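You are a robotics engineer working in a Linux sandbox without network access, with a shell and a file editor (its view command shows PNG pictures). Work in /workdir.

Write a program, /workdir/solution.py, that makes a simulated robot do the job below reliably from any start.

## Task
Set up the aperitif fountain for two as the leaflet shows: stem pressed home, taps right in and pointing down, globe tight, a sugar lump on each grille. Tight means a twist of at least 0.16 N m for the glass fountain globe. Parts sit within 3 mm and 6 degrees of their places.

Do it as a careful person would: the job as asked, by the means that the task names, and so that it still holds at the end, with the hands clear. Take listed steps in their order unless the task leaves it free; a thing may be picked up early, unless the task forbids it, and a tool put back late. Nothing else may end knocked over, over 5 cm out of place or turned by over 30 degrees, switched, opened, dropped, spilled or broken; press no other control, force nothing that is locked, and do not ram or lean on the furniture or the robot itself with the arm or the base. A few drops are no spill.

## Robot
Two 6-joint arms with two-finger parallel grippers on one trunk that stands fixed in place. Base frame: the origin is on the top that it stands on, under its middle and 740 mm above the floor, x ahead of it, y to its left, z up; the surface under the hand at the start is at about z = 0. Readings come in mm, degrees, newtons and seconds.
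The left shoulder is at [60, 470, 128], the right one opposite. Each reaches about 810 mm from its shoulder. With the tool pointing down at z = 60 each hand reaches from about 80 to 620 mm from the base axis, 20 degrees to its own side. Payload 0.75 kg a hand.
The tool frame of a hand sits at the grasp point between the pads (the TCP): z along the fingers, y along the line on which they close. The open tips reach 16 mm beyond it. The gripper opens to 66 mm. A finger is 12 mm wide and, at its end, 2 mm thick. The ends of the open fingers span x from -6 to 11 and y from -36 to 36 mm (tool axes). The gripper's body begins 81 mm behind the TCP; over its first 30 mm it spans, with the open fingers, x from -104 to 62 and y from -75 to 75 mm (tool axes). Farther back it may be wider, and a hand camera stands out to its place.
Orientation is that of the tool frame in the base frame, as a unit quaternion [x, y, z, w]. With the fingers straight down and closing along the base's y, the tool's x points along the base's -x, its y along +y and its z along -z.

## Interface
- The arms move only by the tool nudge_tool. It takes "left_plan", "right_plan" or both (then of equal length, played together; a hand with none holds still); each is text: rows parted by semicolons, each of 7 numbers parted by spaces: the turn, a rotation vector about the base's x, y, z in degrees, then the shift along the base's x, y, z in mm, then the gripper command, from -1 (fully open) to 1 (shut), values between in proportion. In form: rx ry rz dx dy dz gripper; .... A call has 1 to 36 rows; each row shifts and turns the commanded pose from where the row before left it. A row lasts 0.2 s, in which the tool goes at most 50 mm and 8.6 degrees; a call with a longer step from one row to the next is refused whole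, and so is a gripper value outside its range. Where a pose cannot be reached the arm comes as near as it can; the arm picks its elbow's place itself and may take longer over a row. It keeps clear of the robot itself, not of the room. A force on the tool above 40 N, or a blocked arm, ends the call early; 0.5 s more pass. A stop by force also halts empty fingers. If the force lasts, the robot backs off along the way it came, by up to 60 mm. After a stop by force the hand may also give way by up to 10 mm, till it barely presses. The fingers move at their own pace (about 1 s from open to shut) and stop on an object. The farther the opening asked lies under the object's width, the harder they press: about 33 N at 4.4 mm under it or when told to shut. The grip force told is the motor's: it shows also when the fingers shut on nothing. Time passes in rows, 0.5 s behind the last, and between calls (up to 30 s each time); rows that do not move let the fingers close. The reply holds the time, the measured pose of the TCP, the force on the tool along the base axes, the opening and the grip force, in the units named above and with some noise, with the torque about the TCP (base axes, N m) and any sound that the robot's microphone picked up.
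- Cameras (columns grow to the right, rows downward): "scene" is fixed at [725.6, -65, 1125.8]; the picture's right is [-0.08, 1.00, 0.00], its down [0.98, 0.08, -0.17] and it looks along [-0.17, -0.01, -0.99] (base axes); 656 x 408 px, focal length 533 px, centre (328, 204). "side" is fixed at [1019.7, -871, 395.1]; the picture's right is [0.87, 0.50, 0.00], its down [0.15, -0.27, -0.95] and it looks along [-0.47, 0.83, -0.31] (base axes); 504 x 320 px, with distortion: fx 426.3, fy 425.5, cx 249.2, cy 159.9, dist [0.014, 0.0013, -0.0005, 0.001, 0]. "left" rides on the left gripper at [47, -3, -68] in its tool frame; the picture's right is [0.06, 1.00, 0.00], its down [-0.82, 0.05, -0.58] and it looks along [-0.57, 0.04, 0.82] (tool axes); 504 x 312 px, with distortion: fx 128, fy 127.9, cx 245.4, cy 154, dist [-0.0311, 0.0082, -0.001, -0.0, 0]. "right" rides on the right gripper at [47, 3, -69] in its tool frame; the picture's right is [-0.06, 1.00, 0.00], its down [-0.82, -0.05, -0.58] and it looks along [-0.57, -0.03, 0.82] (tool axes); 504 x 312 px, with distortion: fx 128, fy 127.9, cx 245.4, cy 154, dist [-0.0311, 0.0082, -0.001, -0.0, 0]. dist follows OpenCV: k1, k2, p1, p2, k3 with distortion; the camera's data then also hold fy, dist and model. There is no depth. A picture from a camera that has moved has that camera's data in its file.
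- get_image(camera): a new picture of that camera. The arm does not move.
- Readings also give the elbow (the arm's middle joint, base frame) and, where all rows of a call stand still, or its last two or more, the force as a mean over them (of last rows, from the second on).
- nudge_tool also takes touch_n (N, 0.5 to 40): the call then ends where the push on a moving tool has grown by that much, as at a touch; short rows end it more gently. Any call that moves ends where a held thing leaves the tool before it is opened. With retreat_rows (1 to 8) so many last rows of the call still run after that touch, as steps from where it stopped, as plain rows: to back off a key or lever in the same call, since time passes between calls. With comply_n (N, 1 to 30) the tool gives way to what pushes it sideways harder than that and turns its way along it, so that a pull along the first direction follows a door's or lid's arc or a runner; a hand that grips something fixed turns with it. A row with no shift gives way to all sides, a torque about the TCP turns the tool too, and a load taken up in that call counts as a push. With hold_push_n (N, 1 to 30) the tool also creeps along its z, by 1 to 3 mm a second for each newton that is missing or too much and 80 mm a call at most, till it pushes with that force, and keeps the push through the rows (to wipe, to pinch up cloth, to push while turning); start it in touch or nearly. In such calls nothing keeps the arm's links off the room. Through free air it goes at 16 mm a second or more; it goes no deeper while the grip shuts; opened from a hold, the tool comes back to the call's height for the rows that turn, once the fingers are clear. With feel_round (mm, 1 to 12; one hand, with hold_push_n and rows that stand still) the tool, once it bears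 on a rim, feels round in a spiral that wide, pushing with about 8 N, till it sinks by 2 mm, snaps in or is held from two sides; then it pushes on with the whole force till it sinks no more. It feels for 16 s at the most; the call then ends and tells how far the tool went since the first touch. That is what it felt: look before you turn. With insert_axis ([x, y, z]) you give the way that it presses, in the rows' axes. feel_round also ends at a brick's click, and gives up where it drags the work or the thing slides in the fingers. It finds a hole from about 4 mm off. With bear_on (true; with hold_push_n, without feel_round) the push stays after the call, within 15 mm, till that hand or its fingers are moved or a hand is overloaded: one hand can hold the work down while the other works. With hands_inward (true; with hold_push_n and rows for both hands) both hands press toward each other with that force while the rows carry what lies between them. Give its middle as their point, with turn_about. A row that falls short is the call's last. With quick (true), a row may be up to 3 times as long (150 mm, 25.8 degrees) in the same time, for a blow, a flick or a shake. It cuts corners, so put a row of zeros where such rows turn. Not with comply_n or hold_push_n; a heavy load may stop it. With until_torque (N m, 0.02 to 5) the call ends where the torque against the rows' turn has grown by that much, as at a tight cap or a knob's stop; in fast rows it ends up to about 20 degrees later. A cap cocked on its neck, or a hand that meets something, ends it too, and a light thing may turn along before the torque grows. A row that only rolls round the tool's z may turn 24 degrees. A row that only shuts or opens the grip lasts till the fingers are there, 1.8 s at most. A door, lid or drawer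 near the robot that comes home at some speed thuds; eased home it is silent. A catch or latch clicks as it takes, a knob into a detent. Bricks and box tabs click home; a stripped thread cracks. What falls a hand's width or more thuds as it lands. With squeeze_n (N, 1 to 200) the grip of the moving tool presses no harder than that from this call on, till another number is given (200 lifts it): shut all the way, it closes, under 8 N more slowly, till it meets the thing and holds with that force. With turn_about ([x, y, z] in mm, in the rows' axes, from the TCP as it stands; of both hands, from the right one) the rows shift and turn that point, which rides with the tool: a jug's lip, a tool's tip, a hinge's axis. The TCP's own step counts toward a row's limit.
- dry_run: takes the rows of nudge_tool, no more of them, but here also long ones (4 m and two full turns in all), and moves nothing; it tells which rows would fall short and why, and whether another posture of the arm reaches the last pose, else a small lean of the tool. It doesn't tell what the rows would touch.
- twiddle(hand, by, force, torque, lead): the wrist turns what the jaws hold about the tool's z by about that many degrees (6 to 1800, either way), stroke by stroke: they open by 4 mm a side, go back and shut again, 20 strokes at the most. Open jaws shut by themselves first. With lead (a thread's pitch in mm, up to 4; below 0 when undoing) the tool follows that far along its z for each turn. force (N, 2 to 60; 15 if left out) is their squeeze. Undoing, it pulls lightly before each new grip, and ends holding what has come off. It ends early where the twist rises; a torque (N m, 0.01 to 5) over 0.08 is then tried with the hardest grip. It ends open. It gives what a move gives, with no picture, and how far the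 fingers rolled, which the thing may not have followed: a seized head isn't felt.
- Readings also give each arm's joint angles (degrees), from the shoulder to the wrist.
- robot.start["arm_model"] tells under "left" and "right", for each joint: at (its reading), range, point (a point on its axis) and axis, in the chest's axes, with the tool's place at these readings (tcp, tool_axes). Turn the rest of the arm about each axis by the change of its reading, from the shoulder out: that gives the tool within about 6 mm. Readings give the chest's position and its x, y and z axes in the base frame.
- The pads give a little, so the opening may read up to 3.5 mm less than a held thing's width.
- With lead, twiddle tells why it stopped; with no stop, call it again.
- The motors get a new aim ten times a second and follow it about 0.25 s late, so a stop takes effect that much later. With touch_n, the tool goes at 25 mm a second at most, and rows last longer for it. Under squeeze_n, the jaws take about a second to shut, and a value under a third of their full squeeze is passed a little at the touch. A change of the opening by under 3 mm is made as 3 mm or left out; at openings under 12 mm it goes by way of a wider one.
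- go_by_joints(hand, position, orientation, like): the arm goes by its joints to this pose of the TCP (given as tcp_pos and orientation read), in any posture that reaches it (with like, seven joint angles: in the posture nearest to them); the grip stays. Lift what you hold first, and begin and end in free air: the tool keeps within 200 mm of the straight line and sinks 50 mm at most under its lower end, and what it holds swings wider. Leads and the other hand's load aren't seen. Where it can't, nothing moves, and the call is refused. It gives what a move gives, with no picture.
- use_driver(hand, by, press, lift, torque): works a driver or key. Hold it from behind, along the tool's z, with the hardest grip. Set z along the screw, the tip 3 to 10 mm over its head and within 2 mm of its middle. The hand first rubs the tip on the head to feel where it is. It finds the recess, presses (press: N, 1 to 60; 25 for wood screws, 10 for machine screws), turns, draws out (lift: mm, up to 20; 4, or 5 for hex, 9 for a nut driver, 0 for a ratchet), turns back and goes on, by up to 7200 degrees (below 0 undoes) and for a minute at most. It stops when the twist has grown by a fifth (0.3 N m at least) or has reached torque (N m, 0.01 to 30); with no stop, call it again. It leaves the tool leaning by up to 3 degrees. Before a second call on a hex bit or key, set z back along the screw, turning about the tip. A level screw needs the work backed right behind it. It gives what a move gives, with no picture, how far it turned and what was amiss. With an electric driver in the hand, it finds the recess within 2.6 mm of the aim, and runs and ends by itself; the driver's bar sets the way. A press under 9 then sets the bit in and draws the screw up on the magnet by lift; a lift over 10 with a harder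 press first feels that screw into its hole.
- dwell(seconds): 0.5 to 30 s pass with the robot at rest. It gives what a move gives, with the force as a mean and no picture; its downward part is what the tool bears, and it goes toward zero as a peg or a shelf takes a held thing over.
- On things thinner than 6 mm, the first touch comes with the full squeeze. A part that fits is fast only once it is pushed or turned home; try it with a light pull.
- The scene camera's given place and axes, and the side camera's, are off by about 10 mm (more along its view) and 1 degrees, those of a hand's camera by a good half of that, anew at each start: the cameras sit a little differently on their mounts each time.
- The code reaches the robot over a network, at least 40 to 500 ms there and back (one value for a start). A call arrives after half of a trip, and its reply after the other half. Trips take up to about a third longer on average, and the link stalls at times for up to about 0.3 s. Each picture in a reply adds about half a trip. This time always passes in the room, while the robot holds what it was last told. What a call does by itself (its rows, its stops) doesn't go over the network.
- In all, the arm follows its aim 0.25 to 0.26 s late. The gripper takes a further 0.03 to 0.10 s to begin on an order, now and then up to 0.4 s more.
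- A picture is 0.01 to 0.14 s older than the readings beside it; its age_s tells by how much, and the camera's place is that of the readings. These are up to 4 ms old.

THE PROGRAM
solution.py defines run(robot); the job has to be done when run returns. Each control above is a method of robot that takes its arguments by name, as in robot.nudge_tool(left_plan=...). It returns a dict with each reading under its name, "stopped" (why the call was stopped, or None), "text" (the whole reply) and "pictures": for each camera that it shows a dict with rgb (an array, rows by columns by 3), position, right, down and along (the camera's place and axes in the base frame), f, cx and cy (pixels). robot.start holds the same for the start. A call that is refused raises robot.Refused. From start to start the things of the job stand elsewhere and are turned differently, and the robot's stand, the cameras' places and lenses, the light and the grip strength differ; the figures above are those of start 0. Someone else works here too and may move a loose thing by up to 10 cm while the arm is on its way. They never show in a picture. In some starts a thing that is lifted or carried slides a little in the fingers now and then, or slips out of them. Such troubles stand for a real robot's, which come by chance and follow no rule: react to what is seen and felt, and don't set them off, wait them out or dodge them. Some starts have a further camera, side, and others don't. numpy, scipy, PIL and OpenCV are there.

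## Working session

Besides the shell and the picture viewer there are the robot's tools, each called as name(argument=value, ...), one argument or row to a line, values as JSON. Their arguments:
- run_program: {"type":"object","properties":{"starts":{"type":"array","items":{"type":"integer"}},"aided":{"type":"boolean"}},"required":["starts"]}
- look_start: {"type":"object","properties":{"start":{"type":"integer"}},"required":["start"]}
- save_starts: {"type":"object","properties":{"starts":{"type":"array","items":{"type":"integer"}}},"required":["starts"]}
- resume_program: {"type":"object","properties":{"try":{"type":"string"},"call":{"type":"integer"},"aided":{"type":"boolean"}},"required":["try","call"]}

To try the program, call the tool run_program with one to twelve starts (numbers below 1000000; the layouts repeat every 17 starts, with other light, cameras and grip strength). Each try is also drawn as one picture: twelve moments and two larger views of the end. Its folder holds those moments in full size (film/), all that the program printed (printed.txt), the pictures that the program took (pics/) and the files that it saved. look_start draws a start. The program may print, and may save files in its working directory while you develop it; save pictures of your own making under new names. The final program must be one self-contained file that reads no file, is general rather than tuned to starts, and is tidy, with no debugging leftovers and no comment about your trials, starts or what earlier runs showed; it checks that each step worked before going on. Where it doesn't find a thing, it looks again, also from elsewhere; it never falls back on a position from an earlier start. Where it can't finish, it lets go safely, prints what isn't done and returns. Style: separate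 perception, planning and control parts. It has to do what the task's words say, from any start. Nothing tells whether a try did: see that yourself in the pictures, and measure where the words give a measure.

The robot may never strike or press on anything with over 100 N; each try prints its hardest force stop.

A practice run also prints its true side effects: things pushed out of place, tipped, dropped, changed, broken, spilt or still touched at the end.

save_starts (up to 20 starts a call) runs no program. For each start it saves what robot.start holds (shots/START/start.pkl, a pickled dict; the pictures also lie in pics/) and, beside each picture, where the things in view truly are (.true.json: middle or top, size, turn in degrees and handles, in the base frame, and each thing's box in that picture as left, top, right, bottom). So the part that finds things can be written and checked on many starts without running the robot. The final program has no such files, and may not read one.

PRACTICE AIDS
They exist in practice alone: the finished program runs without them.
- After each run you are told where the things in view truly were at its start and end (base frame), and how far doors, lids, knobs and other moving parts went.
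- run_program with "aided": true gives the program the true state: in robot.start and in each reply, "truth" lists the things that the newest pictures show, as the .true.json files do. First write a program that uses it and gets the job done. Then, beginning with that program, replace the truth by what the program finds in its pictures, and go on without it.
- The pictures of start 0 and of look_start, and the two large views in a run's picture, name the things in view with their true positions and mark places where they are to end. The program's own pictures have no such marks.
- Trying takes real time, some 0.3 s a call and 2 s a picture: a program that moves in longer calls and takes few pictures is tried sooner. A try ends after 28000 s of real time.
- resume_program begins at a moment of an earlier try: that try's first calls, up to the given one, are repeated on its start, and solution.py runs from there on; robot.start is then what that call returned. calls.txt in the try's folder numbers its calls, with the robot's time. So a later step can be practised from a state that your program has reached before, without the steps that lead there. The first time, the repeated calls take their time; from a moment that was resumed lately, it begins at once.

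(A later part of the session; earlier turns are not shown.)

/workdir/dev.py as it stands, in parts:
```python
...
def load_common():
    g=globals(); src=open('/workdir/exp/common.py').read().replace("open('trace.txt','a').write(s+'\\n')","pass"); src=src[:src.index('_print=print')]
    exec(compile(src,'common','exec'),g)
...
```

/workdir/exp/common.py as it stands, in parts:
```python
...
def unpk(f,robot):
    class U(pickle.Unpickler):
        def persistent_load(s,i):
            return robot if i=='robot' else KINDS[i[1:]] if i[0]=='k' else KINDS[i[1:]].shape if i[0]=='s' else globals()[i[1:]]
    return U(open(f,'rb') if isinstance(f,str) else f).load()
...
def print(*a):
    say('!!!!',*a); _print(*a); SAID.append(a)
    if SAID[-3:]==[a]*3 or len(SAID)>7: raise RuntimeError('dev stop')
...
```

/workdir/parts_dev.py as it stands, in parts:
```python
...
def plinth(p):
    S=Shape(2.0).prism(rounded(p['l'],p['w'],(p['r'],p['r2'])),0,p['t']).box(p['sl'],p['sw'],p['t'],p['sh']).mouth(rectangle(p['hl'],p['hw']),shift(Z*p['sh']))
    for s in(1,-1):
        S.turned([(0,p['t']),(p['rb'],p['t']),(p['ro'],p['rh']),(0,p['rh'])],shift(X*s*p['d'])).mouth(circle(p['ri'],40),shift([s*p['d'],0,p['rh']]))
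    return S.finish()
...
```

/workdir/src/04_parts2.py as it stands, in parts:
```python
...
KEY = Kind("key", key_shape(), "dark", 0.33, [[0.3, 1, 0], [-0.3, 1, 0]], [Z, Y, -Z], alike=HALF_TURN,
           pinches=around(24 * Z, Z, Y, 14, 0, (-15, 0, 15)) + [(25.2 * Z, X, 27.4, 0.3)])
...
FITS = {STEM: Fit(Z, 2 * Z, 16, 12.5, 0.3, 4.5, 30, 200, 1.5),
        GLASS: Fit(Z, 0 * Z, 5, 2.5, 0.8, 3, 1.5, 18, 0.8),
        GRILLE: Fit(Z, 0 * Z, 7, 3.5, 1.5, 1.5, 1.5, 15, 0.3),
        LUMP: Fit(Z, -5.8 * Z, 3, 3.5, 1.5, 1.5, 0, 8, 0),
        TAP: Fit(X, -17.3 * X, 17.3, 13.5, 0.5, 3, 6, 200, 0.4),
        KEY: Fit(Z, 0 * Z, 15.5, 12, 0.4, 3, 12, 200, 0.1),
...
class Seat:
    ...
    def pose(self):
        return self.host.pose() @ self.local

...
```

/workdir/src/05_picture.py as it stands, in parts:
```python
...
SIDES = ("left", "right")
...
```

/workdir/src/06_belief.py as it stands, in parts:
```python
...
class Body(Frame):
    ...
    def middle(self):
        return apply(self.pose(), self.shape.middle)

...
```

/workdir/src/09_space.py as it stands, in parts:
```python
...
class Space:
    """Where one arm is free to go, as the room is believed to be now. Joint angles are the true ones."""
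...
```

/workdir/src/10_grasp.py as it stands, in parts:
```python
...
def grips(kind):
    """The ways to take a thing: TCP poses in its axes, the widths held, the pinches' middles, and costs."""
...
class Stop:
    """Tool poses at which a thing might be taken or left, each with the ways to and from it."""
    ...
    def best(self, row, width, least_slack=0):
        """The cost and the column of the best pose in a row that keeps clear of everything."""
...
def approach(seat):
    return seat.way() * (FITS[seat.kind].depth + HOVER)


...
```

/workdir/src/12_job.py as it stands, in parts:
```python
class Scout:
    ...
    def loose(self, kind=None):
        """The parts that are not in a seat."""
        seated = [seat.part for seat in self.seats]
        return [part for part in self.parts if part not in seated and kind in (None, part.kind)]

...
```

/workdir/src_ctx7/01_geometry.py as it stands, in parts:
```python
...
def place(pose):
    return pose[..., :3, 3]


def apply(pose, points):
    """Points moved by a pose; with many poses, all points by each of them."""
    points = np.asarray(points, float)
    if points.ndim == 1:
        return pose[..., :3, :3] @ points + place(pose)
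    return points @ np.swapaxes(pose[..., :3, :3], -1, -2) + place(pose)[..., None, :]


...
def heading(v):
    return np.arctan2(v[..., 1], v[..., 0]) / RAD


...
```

```bash
cd /workdir && cat src/04_parts2.py && cat src/09_space.py
```

```text
SLAB, SOCKET_TOP, RING_X, BOARD_TOP = 19.5, 38.0, 70.0, 8.0
HEAD_END, HEAD_TOP, TAP_HEIGHT, BARREL_X = 22.0, 155.8, 144.0, 48.0


def plinth_shape():
    shape = Shape(2.0).prism(rounded(250, 120, (45, 29)), 0, SLAB).box(33.8, 27.4, SLAB, SOCKET_TOP)
    shape.mouth(rectangle(21, 15), shift(Z * SOCKET_TOP))
    for side in (1, -1):
        shape.turned([(0, SLAB), (28.8, SLAB), (28.1, 24.4), (0, 24.4)], shift(X * side * RING_X))
        shape.mouth(circle(25.1, 40), shift([side * RING_X, 0, 24.4]))
    return shape


def board_shape(side):
    """The board for the stem (side 1) or for the globe (side -1) with the holders on it."""
    shape = Shape(3.0).box(290, 270, 0, BOARD_TOP).box(9.5, 19.6, BOARD_TOP, 29, shift([-36.7 * side, -25, 0]))
    for x in (20, 90):
        shape.turned([(11, BOARD_TOP), (11, 22), (0, 22)], shift([x * side, -25, 0]))
    if side > 0:
        return shape.box(34, 28, BOARD_TOP, 21.5, shift([-30, 70, 0]))
    return shape.turned([(26, BOARD_TOP), (26, 13.7), (0, 13.7)], shift(65 * Y))


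def leaflet_shape():
    """The leaning card, from the middle of its lower edge; x points out of its face."""
    shape = Shape(8.0).box(4, 420, 0, 297, turn(Y, -27) @ shift(-2 * X))
    shape.solid([(x, y, z) for y in (-210, 210) for x, z in ((-5, 0), (-140, 262), (-195, 0))], opaque=False)
    return shape.bevelled(apply(turn(Y, -27), SPOKES))


def stem_shape():
    shape = Shape(1.5).box(20, 13.4, 2, 18.2).box(2 * HEAD_END, 24.8, 132.2, HEAD_TOP)
    shape.turned([(0, 18.2), (17, 18.2), (17, 22.4), (7.5, 30.3), (8, 40), (12.4, 55.2), (7.15, 86.6),
                  (7.25, 100), (7.05, 117.5), (12, 132.2)]).turned([(5, HEAD_TOP), (5, 167), (0, 167)])
    for side in (1, -1):
        shape.mouth(rectangle(11.7, 11.7), frame([side * HEAD_END, 0, TAP_HEIGHT], side * X, Z))
    return shape


def glass_shape():
    """Its tint changes at the edge of the foot, in the middle of the bowl's wall, and at both edges of the brim."""
    shape = Shape(1.5, shade=1, glassy=True)
    shape.turned([(0, 0), (24, 0), (24, 4), (9.4, 14.8), (20.3, 30), (25.8, 61), (25.9, 82), (0, 82)], opaque=False)
    shape.surface([(0, 0), (24, 0), (24, 4), (8, 15.5)]).surface([(8, 15.5), (17.6, 30.5), (23.2, 61), (24, 72), (25.3, 82)])
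    return shape.surface([(25.9, 81.9), (25.9, 82), (23.5, 82), (23.5, 81.9)])


def grille_shape():
    return Shape(1.5).turned([(0, 0), (20, 0), (20, 7), (29.2, 7), (29.2, 10)]).tube(27.8, 29.2, 10, 16)


def tap_shape():
    """From the face of its collar, with x along the pipe."""
    pipe, barrel = frame(np.zeros(3), X, Y), shift(X * BARREL_X)
    shape = Shape(1.0).box(10, 10, -17.3, 0, pipe).turned([(0, 0), (8.8, 0), (8.8, 2.2), (5.65, 2.2), (5.65, 39)], pipe)
    shape.turned([(0, -20.7), (3, -20.7), (4.7, -8.7), (10, -8.7), (10, 12.3), (0, 12.3)], barrel)
    return shape.mouth(circle(6, 16), barrel @ shift(12.3 * Z))


def key_shape():
    shape = Shape(1.0).box(27.4, 4.6, 21, 29.5)
    return shape.turned([(0, 0), (2.7, 0), (4, 2), (4, 15.5), (8, 15.5), (8, 17), (7, 17), (7, 30), (0, 30)])


def globe_shape():
    shape = Shape(2.0).turned([(0, 0), (19, 0), (19, 14), (0, 14)])
    shape.turned([(19, 14), (34.8, 22.7), (46.3, 36.2), (50, 51.8), (46.3, 67.5), (37, 78.7), (28, 86)], opaque=False)
    return shape.turned([(0, 86), (28, 86), (28, 104), (0, 104)]).mouth(circle(23.3, 40), shift(104 * Z))


def around(middle, axis, first, width, cost, angles):
    """Pinches across a round piece, with the closing axis turned from the first by some angles."""
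    return [(middle, apply(turn(axis, angle), first), width, cost) for angle in angles]


HALF_TURN, ROUND = turn(Z, [0, 180]), turn(Z, np.arange(0, 360, 15))

PLINTH = Kind("plinth", plinth_shape(), "pale", 0.33, pinches=[(32 * Z, X, 33.8, 0), (32 * Z, Y, 27.4, 0)])
BOARDS = (Kind("stem board", board_shape(1), "blue"), Kind("globe board", board_shape(-1), "blue"))
LEAFLET = Kind("leaflet", leaflet_shape(), "pale")
STEM = Kind("stem", stem_shape(), "pale", 0.35, [Y], [X, Z], alike=HALF_TURN,
            pinches=around(101 * Z, Z, X, 14.4, 0, range(0, 180, 15)) + [(144 * Z, X, 44, 0.7), (144 * Z, Y, 24.8, 0.7)])
GLASS = Kind("glass", glass_shape(), "green", 0.22, [Z], [leaning(15), X], [(69 * Z, Y, 51.7, 0)], ROUND)
GRILLE = Kind("grille", grille_shape(), "pale", 0.42, [Z], [leaning(17)], [(12 * Z, Y, 58.4, 0)], ROUND)
LUMP = Kind("sugar lump", Shape(1.5).box(27, 18, -5.8, 5.8), "pale", 0.45, [Z], [Y, X],
            [(3.5 * Z, Y, 18, 0), (3.5 * Z, X, 27, 0.2)], turn([0 * Z, X, Y, Z], 180))
TAP = Kind("tap", tap_shape(), "brass", 0.35, [Y, -Y, leaning(15)], [Z, -Z],
           around(23 * X, X, Y, 11.3, 0.2, range(0, 180, 15)) + around([BARREL_X, 0, 1.5], Z, Y, 20, 0, range(-45, 46, 15)))
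KEY = Kind("key", key_shape(), "dark", 0.33, [[0.3, 1, 0], [-0.3, 1, 0]], [Z, Y, -Z], alike=HALF_TURN,
           pinches=around(24 * Z, Z, Y, 14, 0, (-15, 0, 15)) + [(25.2 * Z, X, 27.4, 0.3)])
GLOBE = Kind("globe", globe_shape(), "green", 0.42, [Z, leaning(55)], [leaning(103), leaning(113)], [(96 * Z, Y, 56, 0)], ROUND)
FLAT = (PLINTH, *BOARDS)


@dataclasses.dataclass
class Fit:
    """How a kind of part is handled and goes into its seat."""
    way: np.ndarray     # out of the seat, in the part's axes
    tip: np.ndarray     # the point that goes in first
    depth: float        # how far it goes in
    inside: float       # how near to home it has to get to be surely past the seat's mouth
    play: float         # how far off the middle it can sit there
    probe: float        # the push with which it seeks the mouth, in N
    force: float        # the most push with which it goes home, in N
    squeeze: float      # in N
    weight: float       # in N
    thread: float = 0   # the last part of the way, which it has to be screwed


FITS = {STEM: Fit(Z, 2 * Z, 16, 12.5, 0.3, 4.5, 30, 200, 1.5),
        GLASS: Fit(Z, 0 * Z, 5, 2.5, 0.8, 3, 1.5, 18, 0.8),
        GRILLE: Fit(Z, 0 * Z, 7, 3.5, 1.5, 1.5, 1.5, 15, 0.3),
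        LUMP: Fit(Z, -5.8 * Z, 3, 3.5, 1.5, 1.5, 0, 8, 0),
        TAP: Fit(X, -17.3 * X, 17.3, 13.5, 0.5, 3, 6, 200, 0.4),
        KEY: Fit(Z, 0 * Z, 15.5, 12, 0.4, 3, 12, 200, 0.1),
        GLOBE: Fit(Z, 0 * Z, 11, 8, 0.3, 1.5, 1.5, 25, 2, 6),
        PLINTH: Fit(Z, 0 * Z, 0, 0, 0, 0, 0, 200, 0)}
TIGHT = 0.2     # the twist that makes the globe tight with some to spare, in N m


@dataclasses.dataclass(eq=False)
class Seat:
    """A place for a kind of part on the thing that takes it."""
    kind: Kind
    host: object
    local: np.ndarray
    unscrewed: float = 0    # how much of the way is still to be screwed
    part: object = None     # the part that is in it
    done: bool = False      # whether that has been seen to sit right
    mendings: int = 0       # how often it had to be put right

    def pose(self):
        return self.host.pose() @ self.local

    def way(self):
        """The direction out of it."""
        return self.pose()[:3, :3] @ FITS[self.kind].way

    def offset(self, part):
        """Where the tip of a part is from its place, in the seat's axes."""
        tip = FITS[self.kind].tip
        return apply(inverse(self.pose()) @ part.pose(), tip) - tip

    def height(self, part):
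        """How far a part still has to go in."""
        return self.offset(part) @ FITS[self.kind].way

    def aside(self, part):
        return self.offset(part) - self.height(part) * FITS[self.kind].way

    def holds(self, part):
        """Whether a part sits well within the limits of the task, leaving aside what has to be screwed."""
        off = distance(part.pose(), self.pose())[1] if self.kind.alike is not ROUND else angle_between(part.pose()[:3, 2], self.way())
        return norm(self.aside(part)) < 2.3 and self.height(part) < 1.5 + self.unscrewed and off < 4.5

    def rests_on(self, other):
        """Whether its part stands on that of another seat."""
        return self.host is other.host and norm((place(self.local) - place(other.local))[:2]) < 1 and self.local[2, 3] > other.local[2, 3]

    def holding(self, part, height, aside=0):
        """The TCP that holds a part, as it lies in the fingers, at some height before its place."""
        return self.pose() @ shift(FITS[self.kind].way * height + aside) @ inverse(part.local)


# The leaflet's steps in their order: the part, the kind of thing that takes it, and its places on each of those.
STEPS = ((STEM, PLINTH, [shift(20.3 * Z)]),
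         (GLASS, PLINTH, shift([[RING_X, 0, SLAB], [-RING_X, 0, SLAB]])),
         (GRILLE, PLINTH, shift([[RING_X, 0, 94.5], [-RING_X, 0, 94.5]])),
         (LUMP, PLINTH, shift([[RING_X, 0, 110], [-RING_X, 0, 110]])),
         (TAP, STEM, HALF_TURN @ shift([HEAD_END, 0, TAP_HEIGHT])),
         (KEY, TAP, [shift([BARREL_X, 0, -3.2])]),
         (GLOBE, STEM, [shift(HEAD_TOP * Z)]))


# ======================================================================================
# Planning
# ======================================================================================

class Space:
    """Where one arm is free to go, as the room is believed to be now. Joint angles are the true ones."""

    def __init__(self, room, side, ignored=(), alone=False):
        self.side, self.tool = side, room.tools[side]
        self.arm = copy.copy(self.tool.parent.arm)
        self.arm.shoulder = apply(self.tool.parent.stand, self.arm.shoulder)
        self.joints = self.tool.parent.joints + self.tool.parent.offsets
        self.load = np.zeros((0, 5))
        self.obstacles = room.clutter + room.suspect
        for body in room.bodies:
            if body.parent is self.tool:
                self.carry(body.kind, body.local)
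            elif body not in ignored and body.known:
                self.obstacles.append((body.shape, body.pose()))
        if not alone:
            self.obstacles.append(room.arm_as_balls(OTHER[side], gripper_balls(room.tools[OTHER[side]].gap)))

    def carry(self, kind, pose_in_tool):
        self.load = np.column_stack([apply(pose_in_tool, kind.balls[:, :3]), kind.balls[:, 3:]])

    def postures(self, poses):
        """The joint angles for tool poses, well away from limits and singularities; else NaN."""
        joints = self.arm.solve(poses)[0]
        good = np.all((joints > self.arm.limits[:, 0] + 9) & (joints < self.arm.limits[:, 1] - 9), -1)
        return np.where((good & (joints[..., 2] > 31) & (joints[..., 4] > 17))[..., None], joints, np.nan)

    @staticmethod
    def strain(joints):
        """A cost that grows toward a stretched elbow, a straight wrist and the ends of the rolls."""
        def under(value, comfortable, span):
            return np.square(np.maximum(comfortable - value, 0) / span)

        rolls = under(-np.abs(joints[..., 3]), -110, 50) + under(-np.abs(joints[..., 5]), -140, 30)
        return np.nan_to_num(under(joints[..., 2], 58, 20) + under(joints[..., 4], 38, 16) + rolls, nan=np.inf)

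    def slack(self, joints, gap, loaded=False, most=40.0):
        """How much room the arm has beyond its margins, in each of many postures."""
        flat = np.reshape(joints, (-1, 6))
        result, reached = np.full(len(flat), -np.inf), np.flatnonzero(~np.isnan(flat[:, 0]))
        at_tool = np.vstack([gripper_balls(gap), self.load]) if loaded else gripper_balls(gap)
        for chunk in np.array_split(reached, 1 + len(reached) // 400) if len(reached) else ():
            centres, radii, margins = arm_balls(self.arm, flat[chunk], at_tool)
            keep_off = np.broadcast_to(radii + margins, centres.shape[:-1])
            off_its_base = norm((centres - self.arm.shoulder)[..., :2]) - np.where(np.arange(len(radii))[::-1] < len(at_tool), 90, -np.inf)
            free = np.minimum(np.minimum(centres[..., 2], off_its_base) - keep_off, most)
            for shape, pose in self.obstacles:
                near = norm(centres - apply(pose, shape.middle)) - shape.radius - keep_off < free
                if near.any():
                    room = shape.clearance(apply(inverse(pose), centres[near])) - keep_off[near]
                    free[near] = np.minimum(free[near], room)
            result[chunk] = free.min(1)
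        return result.reshape(np.shape(joints)[:-1])

    def _passable(self, starts, ends, gap, wanted):
        """Whether straight joint moves keep clear; wanted gives the slack needed for each TCP place."""
        count = int(np.clip(np.abs(ends - starts).max() / 2.5, 4, 45))
        path = starts + np.linspace(0, 1, count + 1)[1:, None, None] * (ends - starts)
        return np.all(self.slack(path, gap, True, 25) >= wanted(place(self.arm.tcp(path))), 0)

    def route(self, goal, gap):
        """Postures, straight between which the arm and its load get to the goal; None if there are none."""
        ends = np.array([self.joints, goal])
        places, slacks = place(self.arm.tcp(ends)), self.slack(ends, gap, True) - 2
        random = np.random.default_rng(0)
        for comfort, growth in ((22, 0.25), (9, 0.1)):
            def wanted(tcp):
                return np.minimum(comfort, (slacks + growth * norm(tcp[..., None, :] - places)).min(-1))

            if self._passable(ends[:1], ends[1:], gap, wanted)[0]:
                return [goal]
            for spread in (0.4, 1, 1.6):
                between = ends[0] + random.uniform(0, 1, (60, 1)) * (ends[1] - ends[0])
                vias = between + spread * random.normal([0, -14, 0, 0, 0, 0], [12, 12, 16, 18, 16, 18], (60, 6))
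                vias = self.postures(self.arm.tcp(vias))
                vias = vias[self.slack(vias, gap, True) > comfort]
                if not len(vias):
                    continue
                cost = norm((vias[:, None] - ends) * [2, 2, 1.5, 1, 1, 0.7])
                leaving, arriving = (np.flatnonzero(self._passable(end[None], vias, gap, wanted)) for end in ends)
                pairs = sorted(itertools.product(leaving, arriving),
                               key=lambda p: cost[p[0], 0] + cost[p[1], 1] + 1.5 * norm(vias[p[0]] - vias[p[1]]))
                for a, b in pairs[:12]:
                    if a == b or self._passable(vias[[a]], vias[[b]], gap, wanted)[0]:
                        return [vias[a], vias[b], goal]
        return None

    def views(self, point, reach, keep_off):
        """Postures in which the hand's camera sees a point from that far, and the directions it looks in."""
        tilts = [(0, 0)] + list(itertools.product((18, 34, 50, 66, 80), range(0, 360, 30)))
        turns = np.array([turn(Z, bearing) @ turn(Y, 180 - tilt) @ turn(Z, roll)
                          for tilt, bearing in tilts for roll in range(0, 360, 30)])
        aim = unit([-0.22, 0, 1])
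        joints = self.postures(shift(point) @ turns @ shift(-EYE - reach * aim))
        good = self.slack(joints, Tool.OPEN, True) > keep_off
        return joints[good], turns[good, :3, :3] @ aim


def plan_view(room, side, point, reach, earlier=(), keep_off=12, but=None):
    """The best posture to see a point from, and its line of sight, which differs from earlier ones."""
    space = Space(room, side)
    blockers = [(shape, inverse(at)) for shape, at in room.blockers(side, but)]
    around_it = point + 14 * np.vstack([np.eye(3), -np.eye(3), np.zeros((2, 3))])
    best = (np.inf, None, None)
    for more in range(0, 150, 30):
        if more / 25 > best[0]:
            break
        joints, sights = space.views(point, reach + more, keep_off)
        costs = space.strain(joints) + norm(joints - space.joints) / 200 + more / 25
        costs += angle_between(sights, -Z) / (45 if len(earlier) else 25)
        if but is not None and but.shape.glassy:
            costs += 2 * (angle_between(sights, -Z) > 58)
        for line in earlier:
            costs += 6 * np.square(sights @ unit(line)) ** 2
        for i in np.argsort(costs)[:30]:
            if costs[i] < best[0]:
                eye, near = point - sights[i] * (reach + more), around_it - sights[i] * 24
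                hidden = np.any([shape.hides(apply(at, eye), apply(at, near)) for shape, at in blockers], 0)
                best = min(best, (costs[i] + 6 * hidden.mean(), joints[i], sights[i]), key=lambda view: view[0])
    return best[1:]
```

```bash
cd /workdir && cat exp/common.py dev.py tr.sh && cat src/04_parts.py
```

```text
import pickle,time,traceback,os,io
np.set_printoptions(precision=2,suppress=True,linewidth=200)
def things_of(e): return e['truth'] if isinstance(e['truth'],list) else e['truth']['things']
KINDS={k.name:k for k in (PLINTH,LEAFLET,STEM,GLASS,GRILLE,LUMP,TAP,KEY,GLOBE,*BOARDS)}
BY_WORD=dict(stem=STEM,glass=GLASS,grille=GRILLE,lump=LUMP,tap=TAP,key=KEY,globe=GLOBE)
OUT=[]
def say(*a):
    s=' '.join(('%.2f'%x if isinstance(x,(float,np.floating)) else str(x)) for x in a)
    open('trace.txt','a').write(s+'\n')
class Spy:
    """dev wrapper: counts and logs calls"""
    def __init__(s,robot): s.r=robot; s.start=robot.start; s.Refused=robot.Refused; s.n=0; s.log=[]; s.truth=None
    def __getattr__(s,name):
        def call(**k):
            r=getattr(s.r,name)(**k); s.n+=1
            if 'truth' in r and name=='get_image': s.truth=things_of(r)
            s.log.append((s.n,name,k,{a:b for a,b in r.items() if a not in('pictures',)}))
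            if name!='get_image':
                extra=[l for l in r['text'].split('\n') if not l.startswith(('left_','right_','t:','chest'))]
                extra=[l for l in extra if l.strip()]
                extra=[l for l in extra if 'joints allow' not in l]
                if extra or r.get('stopped'): say('  #',s.n,extra)
            return r
        return call
class Pk(pickle.Pickler):
    def persistent_id(s,o):
        if isinstance(o,Spy): return 'robot'
        if isinstance(o,Kind) and o.name in KINDS: return 'k'+o.name
        if isinstance(o,Shape):
            for k in KINDS.values():
                if o is k.shape: return 's'+k.name
        if isinstance(o,type) and o.__name__ in globals() and globals()[o.__name__] is o and o.__module__==Kind.__module__: return 'c'+o.__name__
    def reducer_override(s,o):
        if type(o).__module__==Kind.__module__ and not isinstance(o,type) and hasattr(o,'__dict__') and not callable(o):
            return object.__new__,(type(o),),{k:v for k,v in o.__dict__.items() if k not in('prepare','place_plinth','tints','standout','colours','greenery','hues')}
        return NotImplemented
def unpk(f,robot):
    class U(pickle.Unpickler):
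        def persistent_load(s,i):
            return robot if i=='robot' else KINDS[i[1:]] if i[0]=='k' else KINDS[i[1:]].shape if i[0]=='s' else globals()[i[1:]]
    return U(open(f,'rb') if isinstance(f,str) else f).load()
def checkpoint(w,tag,*more):
    os.makedirs('ck',exist_ok=True); Pk(open('ck/%04d_%s.pkl'%(w.robot.n,tag),'wb')).dump((w.robot.n,w,*more)); say('== checkpoint',w.robot.n,tag)
def overlay(room,P,n):
    os.makedirs('ov',exist_ok=True); k=2.4
    im=cv2.resize(np.clip(P.rgb[...,::-1],0,255).astype(np.uint8),None,fx=k,fy=k,interpolation=cv2.INTER_CUBIC)
    P.pose=room.cameras[P.camera].pose()
    for b in room.bodies:
        if b.known and b.kind is not LEAFLET:
            for p in Edges(P,b.shape,b.pose(),room.blockers(P.camera,b),spacing=3).pixels:
                cv2.circle(im,(int(((p[0]+.5)*k-.5)*16),int(((p[1]+.5)*k-.5)*16)),14,(0,255,0) if b.seen() else (0,0,255) if b.match else (255,0,255),-1,cv2.LINE_AA,4)
    cv2.imwrite('ov/%04d_%s.jpg'%(n,P.camera),im,[1,80])
def snapshot(w,P):
    import zlib
    os.makedirs('st',exist_ok=True); f=io.BytesIO(); Q=copy.copy(P); Q.rgb=P.rgb.astype(np.uint8)
    Pk(f).dump((w.room,Q,w.robot.truth)); open('st/%04d_%s.z'%(w.robot.n,P.camera),'wb').write(zlib.compress(f.getvalue(),1))
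def unsnap(fn):
    import zlib
    room,P,truth=unpk(io.BytesIO(zlib.decompress(open(fn,'rb').read())),None); P.matches={}; P.rgb=P.rgb.astype(np.float32)
    return room,P,truth
def look(w,camera,bodies=None):
    t=time.time(); P=w.photograph(camera); snapshot(w,P); w.room.see(P,bodies)
    say('  look',w.robot.n,camera,' '.join('%s:%.2f'%(b.kind.name.split()[-1],b.match) for b in w.room.bodies if b.match is not None and b.known),'(%.1fs)'%(time.time()-t))
    overlay(w.room,P,w.robot.n); return P
Scout.look=look
def traced(cls,name,fn):
    f=getattr(cls,name)
    def g(*a,**k):
        r=f(*a,**k)
        try: fn(r,*a,**k)
        except Exception as e: say('LOGERR',name,repr(e))
        return r
    setattr(cls,name,g)
def state(h):
    r=h.reply; s=h.side
    return 'F',np.array(r[s+'_contact_force']),'T',np.array(r[s+'_ft_torque']),'gap',h.tool.gap,'sur',h.command-h.linkage.joints-h.leads(h.linkage.joints).mean(0)
traced(Hand,'glide',lambda r,h,goal,*a,**k:say('    glide',h.robot.n,h.side[0],'miss',difference(h.tool.pose(),goal).round(1),'push',float(norm(h.push)),*state(h)))
traced(Hand,'settle',lambda r,h,goal,*a,**k:say('    settle',h.robot.n,h.side[0],'%.1f'%r,difference(h.tool.pose(),goal).round(1)))
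traced(Hand,'travel',lambda r,h,goal,*a,**k:say('    travel',h.robot.n,h.side[0],'q',h.linkage.joints.round(0),'miss',difference(h.tool.pose(),goal).round(1) if goal.ndim>1 else ''))
traced(Hand,'set_jaws',lambda r,h,*a,**k:say('    jaws',h.robot.n,a,'gap',h.tool.gap,'grip',h.reply[h.side+'_gripper_force']))
def true_of(w,part):
    c=[t for t in w.robot.truth or [] if 'size' in t and not t['name'].startswith('board') and t['name'].split()[-1]==part.kind.name.split()[-1]]
    if not c: return 'no truth'
    t=min(c,key=lambda t:norm(t['centre']-part.middle())); return t['centre'],t['yaw'],t['tilt'],'est',part.middle(),float(heading(part.pose()[:3,0])),float(angle_between(part.pose()[:3,2],Z))
def rel(part,seat): return difference(inverse(seat.pose())@part.pose()@shift(FITS[part.kind].tip),shift(FITS[part.kind].tip))
def nm(k): return k.name.split()[-1]
def before(cls,name,fn):
    f=getattr(cls,name)
    def g(*a,**k):
        fn(*a,**k); return f(*a,**k)
    setattr(cls,name,g)
def timed(name):
    f=globals()[name]
    def g(*a,**k):
        t=time.process_time(); r=f(*a,**k); t=time.process_time()-t
        if t>4: say('    slow',name,'%.0fs'%t)
        return r
    globals()[name]=g
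for _n in ('plan_seating','plan_detour','plan_plinth','plan_view','plan_stroke','fit_lying','fit_held','plan_laying_down'): timed(_n)
before(Job,'advance',lambda w:checkpoint(w,'next'))
before(Job,'recover',lambda w:checkpoint(w,'recover'))
traced(Scout,'survey',lambda r,w:[say('survey',b.kind.name,b.known,*true_of(w,b)) for b in w.room.bodies if b.kind not in BOARDS])
traced(Scout,'fit',lambda r,w,part,views,**k:say('  fit',w.robot.n,nm(part.kind),r,part.match,*true_of(w,part)))
traced(Job,'choose',lambda r,w,seats:say('choose',nm(r[0].kind),r[2].side,'cost',r[2].cost,'width',r[2].width,*(['tilt',float(angle_between((r[2].goal@r[2].grip)[:3,2],-Z)),'xup',float((r[2].goal@r[2].grip)[2,0])] if r[2].side else [])))
before(Worker,'drag',lambda w,tr:say('drag',tr.side,tr.cost,difference(tr.goal,w.plinth.pose())[[0,1,5]]))
traced(Worker,'drag',lambda r,w,tr:say('dragged',difference(tr.goal,w.plinth.pose())[[0,1,5]],*true_of(w,w.plinth)))
traced(Worker,'lift',lambda r,w,part,tr:say('lifted',w.robot.n,nm(part.kind),difference(inverse(part.local),tr.grip).round(1),part.match,*true_of(w,part)))
traced(Worker,'measure',lambda r,w,hand,part:say('  measured',w.robot.n,*true_of(w,part)))
traced(Hand,'press',lambda r,h,*a,**k:say('  pressed',h.robot.n,'left',r,'push',float(norm(h.push)),h.heard))
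traced(Worker,'insert',lambda r,w,hand,part,seat:say('inside',w.robot.n,rel(part,seat)))
traced(Worker,'press_home',lambda r,w,hand,part,seat:say('home',w.robot.n,rel(part,seat),r))
traced(Worker,'put_down',lambda r,w,hand,part,*a:say('put down',w.robot.n,*true_of(w,part)))
traced(Job,'confirm',lambda r,w,seat,*a:say('CONFIRM',w.robot.n,nm(seat.kind),seat.done,*([rel(seat.part,seat).round(1),*true_of(w,seat.part)[:3],'plinth',*true_of(w,w.plinth)[:2]] if seat.part else [])))
traced(Worker,'stroke',lambda r,w,hand,seat,*a:say('stroke',w.robot.n,r[0],'h',float(seat.height(w.room.of_kind(GLOBE)[0])),*true_of(w,w.room.of_kind(GLOBE)[0])[:2],*true_of(w,w.plinth)[:2]))
traced(Job,'review',lambda r,w:say('REVIEW',w.robot.n,*['%s%s'%(nm(s.kind),rel(s.part,s).round(1)) for s in w.seats if s.part]))
_print=print
SAID=[]
def print(*a):
    say('!!!!',*a); _print(*a); SAID.append(a)
    if SAID[-3:]==[a]*3 or len(SAID)>7: raise RuntimeError('dev stop')
def run(robot):
    spy=Spy(robot); t=time.time()
    try:
        if robot.start['t']>0:
            spy.n,w=unpk(open('/workdir/exp/resume.txt').read().split()[0],spy); w.room.read(robot.start)
            w.plinth_placed=True; w.__dict__.setdefault('reviewed',False)
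            for st in w.seats: st.__dict__.setdefault('unscrewed',FITS[st.kind].thread)
            if 'recover' in open('/workdir/exp/resume.txt').read(): w.recover()
        else: w=Job(spy)
        main(w)
        say('END',[nm(s.kind) for s in w.seats if not s.done],'calls',spy.n,'real %.0f cpu %.0f'%(time.time()-t,time.process_time()))
    except Exception as e:
        say(traceback.format_exc())
        if "dev stop" not in str(e): _print(traceback.format_exc()[-250:])
    pickle.dump(spy.log,open('log.pkl','wb'))
def main(w): w.run()
import glob,pickle,sys,time,json,os
for _f in sorted(glob.glob('/workdir/src/[0-9][0-9]_*.py')): exec(compile(open(_f).read(),_f,'exec'))
np.set_printoptions(precision=2,suppress=True,linewidth=200)
def load(p): return pickle.load(open(p,'rb'))
def start_of(s): return load(f'/workdir/shots/{s}/start.pkl')
def sheet(tiles,cols,fn='/workdir/v/a.jpg'):
    tiles=list(tiles)
    while len(tiles)%cols: tiles.append(tiles[0]*0)
    cv2.imwrite(fn,np.vstack([np.hstack(tiles[i:i+cols]) for i in range(0,len(tiles),cols)]),[1,88])
def zoom(P,uv,half,size,marks=(),gamma=0.85,label=''):
    size=np.broadcast_to(size,2); k=size[0]/(2*half); M=np.array([[k,0,size[0]/2-uv[0]*k],[0,k,size[1]/2-uv[1]*k]])
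    im=cv2.warpAffine(P.rgb[...,::-1],M,tuple(int(s) for s in size),flags=cv2.INTER_CUBIC)
    im=np.ascontiguousarray((255*(np.clip(im,0,255)/255.)**gamma).astype(np.uint8))
    for pts,col in marks:
        for p in np.asarray(pts).reshape(-1,2)@M[:,:2].T+M[:,2]:
            if np.all(np.abs(p)<5000): cv2.circle(im,(int(p[0]*16),int(p[1]*16)),18,col,-1,cv2.LINE_AA,4)
    cv2.putText(im,str(label),(4,16),0,0.5,(0,0,255),1)
    return im
def tcp_read(r,h):
    T=shift(r[h+'_tcp_pos']); T[:3,:3]=Rotation.from_quat(r[h+'_orientation']).as_matrix(); return T
def load_common():
    g=globals(); src=open('/workdir/exp/common.py').read().replace("open('trace.txt','a').write(s+'\\n')","pass"); src=src[:src.index('_print=print')]
    exec(compile(src,'common','exec'),g)
def snaps(run): return sorted(glob.glob(f'/workdir/runs/{run}/st/*.z'))
def snap(run,n): return unsnap(max(f for f in snaps(run) if int(f.split('/')[-1][:4])<=n))
#!/bin/bash
# ./tr.sh RUN START [width] : short trace
grep -v "^    glide\|^  look\|^    travel\|^    settle\|^    jaws\|^== check\|^survey" /workdir/runs/$1_start$2/trace.txt | grep -v "stops so far\|^  File\|^    [~^a-z]*[~^]" | sed 's/  */ /g; s/\.0\([],]\)/\1/g; s/\.00 / /g' | cut -c1-${3:-170}


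def finger_shape(side):
    """One finger, with the origin on the tool's axis moved out by half of the opening."""
    def p(x, y, z):
        return np.array([x, side * y, z])

    shape, inner = Shape(1.0, shade=-1), -side * Y
    shape.edge(p(-2.4, 0, 16), p(-27.8, 7, -55), inner, -X)
    shape.edge(p(7.4, 2.1, 16), p(18.4, 25.7, -38), X, Z - inner)
    shape.edge(p(-2.4, 0, 16), p(7.4, 0, 16), inner, Z)
    shape.edge(p(-19.5, 7.7, -65), p(-19.5, 7.7, -78), inner, -X)
    shape.edge(p(0.7, 1.9, -3.3), p(-18.3, 7.3, -55.4), inner, inner)
    shape.edge(p(15.9, 7.3, -55.4), p(-18.3, 7.3, -55.4), inner, inner)
    spokes = np.array([[np.cos(a), 0, np.sin(a)] for a in np.linspace(-60, 20, 12) * RAD])
    bulge = p(16.1, 26.7, -49) + 10.27 * spokes
    for a, b, spoke in zip(bulge, bulge[1:], spokes):
        shape.edge(a, b, spoke, -inner)
    blade = [p(-2.4, 0, 16), p(7.4, 0, 16), p(-2.4, 2.1, 16), p(7.4, 2.1, 16),
             p(17.5, 5.4, -38), p(18.4, 25.7, -38), p(-27.8, 7, -55), p(-24, 26.7, -55), p(16, 7, -55)]
    root = [p(x, y, z) for y in (7.7, 26.7) for x, z in ((22, -41), (26.4, -49), (20, -81), (-19.5, -81), (-19.5, -50))]
    return shape.solid(blade).solid(root).finish()


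FINGERS = {side: finger_shape(side) for side in (1, -1)}

EYE, GAZE = np.array([47, 0, -68]), unit([-0.57, 0, 0.82])    # about where the camera sits and looks, in tool axes

# Balls that cover the arm's links, the gripper and one finger (y from the pad outward): x, y, z, radius, margin.
UPPER_ARM_BALLS = np.array([[0, y, z, 30, 11] for y in (-26, 26) for z in np.linspace(90, 306, 7)])
FOREARM_BALLS = np.array([[0, 0, z, 34, 15] for z in np.linspace(45, 261, 7)])
GRIPPER_BALLS = np.array([[0, y, -92, 20, 7] for y in (-62, -37, -12, 12, 37, 62)] + [
    [-82, 0, -104, 28, 7], [-50, 0, -112, 22, 7], [52, 0, -76, 14, 6], [35, 0, -88, 11, 6],
    [0, 0, -125, 32, 8], [0, 0, -160, 30, 8], [0, 0, -200, 36, 10]], float)
FINGER_BALLS = np.array([
    [-0.4, 1.2, 14, 2, 0.8], [5.4, 1.2, 14, 2, 0.8], [-1, 2, 10, 3, 0.8], [5, 2, 10, 3, 0.8],
    [-2, 3.2, 5, 4, 0.8], [5.5, 3.2, 5, 4, 0.8], [-4, 5.8, -3, 5.2, 1], [6, 5.8, -3, 5.2, 1],
    [-6, 9.5, -15, 7.5, 1.5], [6.5, 9.5, -15, 7.5, 1.5], [-9, 13.5, -30, 10, 2], [7, 13.5, -30, 10, 2],
    [-16, 17, -49, 12, 3], [0, 17, -49, 12, 3], [15, 17, -49, 12, 3], [-9, 17, -69, 13, 3], [9, 17, -69, 13, 3]])


def gripper_balls(gap):
    fingers = [(FINGER_BALLS + [0, gap / 2, 0, 0, 0]) * [1, side, 1, 1, 1] for side in (1, -1)]
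    return np.vstack([GRIPPER_BALLS, *fingers])


def arm_balls(arm, joints, at_tool):
    """Centres, radii and margins of balls that cover an arm, and of those given in its tool's axes."""
    links = arm.links(joints)
    groups = ((links[1], UPPER_ARM_BALLS), (links[2], FOREARM_BALLS), (links[-1], at_tool))
    return np.concatenate([apply(link, balls[:, :3]) for link, balls in groups], -2), *np.vstack([b for _, b in groups])[:, 3:].T


class Balls:
    """Balls in the room, which can be in the way like a shape."""

    def __init__(self, centres, radii):
        self.centres, self.radii = centres, radii
        self.middle = centres.mean(0)
        self.radius = (norm(centres - self.middle) + radii).max()

    @property
    def corners(self):
        return self.centres[:, None] + self.radii[:, None, None] * SPOKES

    def clearance(self, points):
        return (cdist(points, self.centres) - self.radii).min(1)

    def hides(self, eye, points, slack=0.0):
        rays, centres = points - eye, self.centres - eye
        reach, lengths = rays @ centres.T, (rays * rays).sum(1)[:, None]
        share = np.clip(reach / lengths, 0, 1)
        return ((centres * centres).sum(1) - 2 * share * reach + share ** 2 * lengths < (self.radii - slack) ** 2).any(1)


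def leaning(angle):
    return turn(Y, angle)[:3, 2]


class Kind:
    """A kind of thing: its shape and colour, how it can lie, where it can be pinched, and its symmetry."""

    def __init__(self, name, shape, colour, least_match=0.45, rests=(Z,), ups=(), pinches=(), alike=(np.eye(4),)):
        self.name, self.shape, self.colour, self.least_match = name, shape.finish(), colour, least_match
        self.rests = rests          # its own directions that point up when it lies firmly on the table
        self.ups = (*rests, *ups)   # and those that do when it is found lying about
        self.pinches = pinches      # middle, closing axis, width and cost
        self.alike = np.array(alike)
        self.leanings = []          # directions all round, one for all that are alike
        for up in (turn(Z, bearing)[:3, :3] @ leaning(tilt) for tilt in range(0, 181, 20) for bearing in range(0, 360, 15)):
            if all(angle_between(self.alike[:, :3, :3] @ up, other).min() > (19 if len(alike) > 4 else 27) for other in self.leanings):
                self.leanings.append(up)
        points = shape.rims[:, 0]
        chosen = [points[0]]
        while len(chosen) < 40 and cdist(points, chosen).min(1).max() > 7:
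            chosen.append(points[cdist(points, chosen).min(1).argmax()])
        self.balls = np.array([[*point, 3, 0] for point in chosen])


def rounded(length, width, radii):
    """A rectangle with round corners of one radius at +x and another at -x."""
    outline = []
    for quarter, corner in enumerate(rectangle(2, 2)):
        radius, angles = radii[int(corner[0] < 0)], (quarter + np.linspace(0, 1, 7)) * np.pi / 2
        outline.extend(corner * [length / 2 - radius, width / 2 - radius] + radius * np.stack([np.cos(angles), np.sin(angles)], 1))
    return np.array(outline)
```

```bash
cd /workdir && export OMP_NUM_THREADS=1 && ./tr.sh 027 4 200 | head -20; ./tr.sh 027 4 200 | tail -32; echo; ./tr.sh 027 3 200 | head -5;  ./tr.sh 027 3 200 | tail -12; ls runs/027_start4/ | head -30; cat src/01_geometry.py | grep "^def "; cat src/02_arm.py
```

```text
 slow fit_lying 14s
 fit 11 stem True 0.60 [411, 326, 19] -109 95 est [397.87 331.86 20.49] -109.54 95.12
 fit 11 tap True 0.56 [510, 326, 24] 168 2 est [498.96 333.49 23.47] 169.23 2.06
 fit 11 key True 0.54 [472, 402, 23] 79 0 est [460.74 409.5 22.19] 77.30 4.30
choose stem left cost 0.90 width 14.40 tilt 80.01 xup 0.98
lifted 20 stem [ 0.2 0.8 0.1 -0.2 0.2 -0.3] 0.60 [409, 325, 62] -110 95 est [396.13 330.88 62.53] -109.22 94.68
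 measured 26 [491, -5, 130] 19 0 est [484.72 1.31 131.44] 20.32 0.12
 measured 29 [492, -5, 125] 19 0 est [485.26 0.79 126.02] 20.19 0.27
 pressed 39 left -1.13 push 0 
 # 47 ['heard: snap']
 pressed 47 left 4.98 push 20 snap
home 47 [-0.27 -0.89 -0.02 0.23 -0.35 0.35] True
inside 47 [-0.27 -0.89 -0.02 0.23 -0.35 0.35]
CONFIRM 52 stem True [ 0. -0.1 0. 0.2 -0.3 0.2] [491, -7, 104] 20 0 plinth [491, -7, 19] 20.00
 fit 58 glass True 0.50 [545, 195, 49] -131 0 est [536.98 202.41 50.02] -2.96 0.54
 fit 63 glass True 0.41 [517, -180, 49] -59 0 est [ 511.37 -175.07 49.61] 2.40 1.09
 fit 63 tap True 0.60 [508, -281, 18] -109 15 est [ 503.22 -276.39 18.37] -108.68 14.63
choose glass right cost 0 width 51.70 tilt 30.01 xup -0.50
lifted 73 glass [ 0.4 0.1 0.4 0.4 -0.2 -0. ] 0.38 [517, -180, 92] -59 0 est [ 511.54 -174.37 93.33] 2.36 0.23
 measured 79 [426, -31, 76] -41 0 est [419.6 -25.28 76.63] 19.90 0.33
choose key None cost inf width None
 slow plan_detour 22s
!!!! Trouble: no hand can take the key to its place.
 fit 560 key True 0.59 [472, 402, 23] 79 0 est [461.8 407.28 22.54] 77.15 1.22
choose key None cost inf width None
 slow plan_detour 25s
!!!! Trouble: no hand can take the key to its place.
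 fit 568 key True 0.61 [472, 402, 23] 79 0 est [461.96 407.03 22.63] 76.95 1.21
choose key None cost inf width None
 slow plan_detour 24s
!!!! Trouble: no hand can take the key to its place.
Traceback (most recent call last):
<run_path>.Trouble: no hand can take the key to its place

During handling of the above exception, another exception occurred:

Traceback (most recent call last):
RuntimeError: dev stop


drag left 0.12 [ 0. -15. -12.]
dragged [-0.07 -2.07 -1.45] [448, 23, 19] -23 0 est [448.33 19.25 18.77] -22.69 0.14
 fit 28 stem True 0.54 [404, 315, 20] 100 89 est [406.3 312.47 22.55] 99.50 89.57
 fit 28 tap True 0.84 [484, 411, 18] -60 15 est [485.1 407.23 19.87] -59.16 15.03
 fit 28 glass True 0.17 [493, 183, 49] 4 0 est [493.97 178.88 49.02] 0 0.07

During handling of the above exception, another exception occurred:

Traceback (most recent call last):
RuntimeError: dev stop

calls.txt
ck
film
film.png
log.pkl
ov
pics
printed.txt
solution.py
st
trace.txt
def unit(v):
def norm(v):
def shift(v):
def turn(axis, angle=1.0):
def turn_about(point, axis, angle=1.0):
def frame(origin, z, x):
def inverse(pose):
def place(pose):
def apply(pose, points):
def rotation_vector(pose):
def difference(a, b):
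def nudged(pose, step):
def distance(a, b):
def angle_between(a, b):
def heading(v):
def twists(pose):
def carried(pose):
class Arm:
    """The six joints of one arm: waist, shoulder, elbow, forearm roll, wrist pitch, wrist roll."""

    def __init__(self, start, hand):
        model = start["arm_model"][hand]
        used = [i for i, axis in enumerate(model["axis"]) if norm(axis) > 0]
        points = np.array(model["point"])[used] + start["chest position"]
        tcp = np.add(model["tcp"], start["chest position"])
        self.hand = hand
        self.sense = np.sign(model["axis"][0][2])
        self.limits = np.array(model["range"])[used]
        self.shoulder = points[1]
        self.upper, self.fore = norm(points[2] - points[1]), norm(points[4] - points[2])
        self.tool = norm(tcp - points[4])
        self.bend = angle_between(points[2] - points[1], Z) - model["at"][used[1]]

    def links(self, q):
        """The poses of the six links, each on its joint's axis, and of the TCP."""
        q = np.moveaxis(np.asarray(q, float), -1, 0)
        waist = shift(self.shoulder) @ turn(Z, self.sense * q[0])
        upper = waist @ turn(Y, q[1] + self.bend)
        elbow = upper @ shift(Z * self.upper) @ turn(Y, q[2] - self.bend)
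        fore = elbow @ shift(Z * self.fore) @ turn(Z, self.sense * q[3])
        wrist = fore @ turn(Y, q[4])
        hand = wrist @ turn(Z, self.sense * q[5])
        return waist, upper, elbow, fore, wrist, hand, hand @ shift(Z * self.tool)

    def tcp(self, q):
        return self.links(q)[-1]

    def joint_twists(self, q):
        """The motion of space for one degree of each joint, as columns."""
        axes = (self.sense * Z, Y, Y, self.sense * Z, Y, self.sense * Z)
        spins = np.array([link[:3, :3] @ axis for link, axis in zip(self.links(q), axes)])
        origins = np.array([place(link) for link in self.links(q)[:6]])
        return np.hstack([np.cross(origins, spins), spins]).T * RAD

    def solve(self, poses):
        """Both postures (wrist bent down, wrist bent up) for each pose; NaN where there is none."""
        wrist = place(poses) - poses[..., :3, 2] * self.tool - self.shoulder
        span = norm(wrist)
        reached = span < self.upper + self.fore
        slope = angle_between(wrist, Z)

        def corner(near, far):
            return np.arccos(np.clip((near ** 2 + span ** 2 - far ** 2) / (2 * near * span), -1, 1)) / RAD

        waist = heading(wrist)
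        shoulder = slope - corner(self.upper, self.fore) - self.bend
        forearm = slope + corner(self.fore, self.upper)
        m = np.swapaxes(turn(Z, waist) @ turn(Y, forearm), -1, -2) @ poses
        postures = []
        for side in (1, -1):
            pitch = side * np.arccos(np.clip(m[..., 2, 2], -1, 1)) / RAD
            roll = np.arctan2(side * m[..., 1, 2], side * m[..., 0, 2]) / RAD
            spin = np.arctan2(side * m[..., 2, 1], -side * m[..., 2, 0]) / RAD
            q = np.stack([self.sense * waist, shoulder, forearm - shoulder,
                          self.sense * roll, pitch, self.sense * spin], -1)
            inside = reached & np.all((q > self.limits[:, 0]) & (q < self.limits[:, 1]), -1)
            postures.append(np.where(inside[..., None], q, np.nan))
        return np.stack(postures)

    def nearest(self, poses, like):
        """For each pose the posture that is nearest to like."""
        both = self.solve(poses)
        apart = np.nan_to_num(np.abs(both - like).sum(-1), nan=np.inf)
        return np.where((apart[0] <= apart[1])[..., None], both[0], both[1])
```

```bash
cd /workdir && export OMP_NUM_THREADS=1 && grep -n "choose\|CONFIRM" runs/027_start4/trace.txt | cut -c1-150; ls runs/027_start4/ck runs/027_start3/ck | tail -30; cat > k1.py <<'E'
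from dev import *
load_common()
n,w=unpk(sys.argv[1],None)
room=w.room
print('plinth',place(w.plinth.pose()),heading(w.plinth.pose()[:3,0]))
for part in w.loose(KEY):
  for seat in [s for s in w.seats if s.kind is KEY and not s.part]:
    print('part',part.middle(),'up',part.pose()[2,:3],'seat',place(seat.pose()))
    for side in SIDES:
        space=Space(room,side,[part],alone=True)
        poses,widths,middles,costs=grips(KEY)
        take=Stop(space,part.pose()@KEY.alike@poses[:,None],45*Z,True)
        ends=(seat.pose()[None][:,None]@KEY.alike).reshape(-1,4,4)
        leave=Stop(space,ends@poses[:,None],approach(seat),False,apply(seat.pose(),FITS[KEY].tip))
        t=np.array([take.best(r,widths[r])[0] if np.isfinite(take.costs[r].min()) else np.inf for r in range(len(poses))])
        l=np.array([leave.best(r,widths[r])[0] if np.isfinite(leave.costs[r].min()) else np.inf for r in range(len(poses))])
        print(side,len(poses),'take reach',np.isfinite(take.costs.min(1)).sum(),'ok',np.isfinite(t).sum(),t.min(),'leave reach',np.isfinite(leave.costs.min(1)).sum(),'ok',np.isfinite(l).sum(),l.min(),'both',(t+l).min())
        def desc(r): 
            P=poses[r]; return 'w%.0f z%s x%s'%(widths[r],P[:3,2].round(2),P[:3,0].round(1))
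        if len(sys.argv)>2:
          for r in np.argsort(t)[:4]: print('   take',t[r].round(1),desc(r))
          for r in np.argsort(l)[:4]: print('   leave',l[r].round(1),desc(r))
E
python3 k1.py runs/027_start4/ck/0556_next.pkl v;  python3 k1.py runs/027_start3/ck/0491_next.pkl
```

```text
27:choose stem left cost 0.90 width 14.40 tilt 80.01 xup 0.98
73:CONFIRM 52 stem True [ 0.  -0.1  0.   0.2 -0.3  0.2] [491.0, -7.0, 104.0] 20.00 0 plinth [491.0, -7.0, 19.0] 20.00
88:choose glass right cost 0.00 width 51.70 tilt 30.01 xup -0.50
128:CONFIRM 99 glass True [ 0.1 -0.3  1.  -0.4 -0.1 -0.9] [426.0, -29.0, 61.0] -41.00 0 plinth [491.0, -7.0, 19.0] 20.00
130:choose glass left cost 0.00 width 51.70 tilt 60.04 xup 0.87
169:CONFIRM 137 glass True [-0.2  0.3  0.3  0.3 -0.   0.1] [557.0, 18.0, 61.0] 132.00 0 plinth [491.0, -7.0, 19.0] 20.00
184:choose grille right cost 0.65 width 58.40 tilt 29.95 xup 0.50
223:CONFIRM 184 grille True [-1.2 -0.2  0.6  0.  -0.2 -0.6] [425.0, -29.0, 103.0] 68.00 0 plinth [491.0, -7.0, 19.0] 20.00
225:choose grille left cost 0.86 width 58.40 tilt 50.04 xup -0.77
263:CONFIRM 217 grille True [-1.4 -0.4  0.4  0.1 -0.   0.2] [556.0, 17.0, 103.0] 70.00 0 plinth [491.0, -7.0, 19.0] 20.00
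277:choose lump right cost 1.55 width 18 tilt 19.94 xup 0.34
316:CONFIRM 264 lump True [-1.9  1.3  0.1 -0.8 -0.3  0.1] [424.0, -29.0, 110.0] 20.00 0 plinth [491.0, -7.0, 19.0] 20.00
318:choose lump left cost 3.01 width 27 tilt 50.04 xup -0.77
356:CONFIRM 304 lump True [-1.6  0.6 -0.1 -1.1  0.2  0.4] [555.0, 18.0, 110.0] -160.00 0 plinth [491.0, -7.0, 19.0] 20.00
371:choose tap right cost 0.27 width 20.00 tilt 30.08 xup -0.50
495:CONFIRM 451 tap True [ 0.4 -0.1  0.1 -0.4  1.5  0.2] [453.0, -19.0, 159.0] -160.00 2 plinth [493.0, -5.0, 19.0] 19.00
497:choose tap left cost 0.97 width 11.30 tilt 45.72 xup -0.12
544:CONFIRM 497 tap True [ 0.2  0.7 -0.3  0.1  0.7 -0.2] [532.0, 10.0, 159.0] 20.00 2 plinth [493.0, -5.0, 19.0] 20.00
559:choose key right cost 0.49 width 27.40 tilt 40.56 xup 0.65
607:CONFIRM 550 key True [ 0.7 -0.4 -0.3  0.9  0.9  0.4] [426.0, -28.0, 176.0] -160.00 2 plinth [493.0, -5.0, 19.0] 20.00
609:choose key None cost inf width None
622:choose key None cost inf width None
634:choose key None cost inf width None
645:    self.mend(begun[0]) if begun else self.fill(*self.choose(seats))
0138_next.pkl
0174_next.pkl
0221_next.pkl
0261_next.pkl
0313_next.pkl
0344_next.pkl
0381_next.pkl
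0432_next.pkl
0477_next.pkl
0487_recover.pkl
0491_next.pkl
0495_recover.pkl
0499_next.pkl

runs/027_start4/ck:
0007_next.pkl
0052_next.pkl
0099_next.pkl
0137_next.pkl
0184_next.pkl
0217_next.pkl
0264_next.pkl
0304_next.pkl
0451_next.pkl
0497_next.pkl
0550_next.pkl
0550_recover.pkl
0556_next.pkl
0560_recover.pkl
0564_next.pklTraceback (most recent call last):
  File "/workdir/k1.py", line 3, in <module>
    n,w=unpk(sys.argv[1],None)
        ^^^^
NameError: name 'unpk' is not defined
Traceback (most recent call last):
  File "/workdir/k1.py", line 3, in <module>
    n,w=unpk(sys.argv[1],None)
        ^^^^
NameError: name 'unpk' is not defined
```

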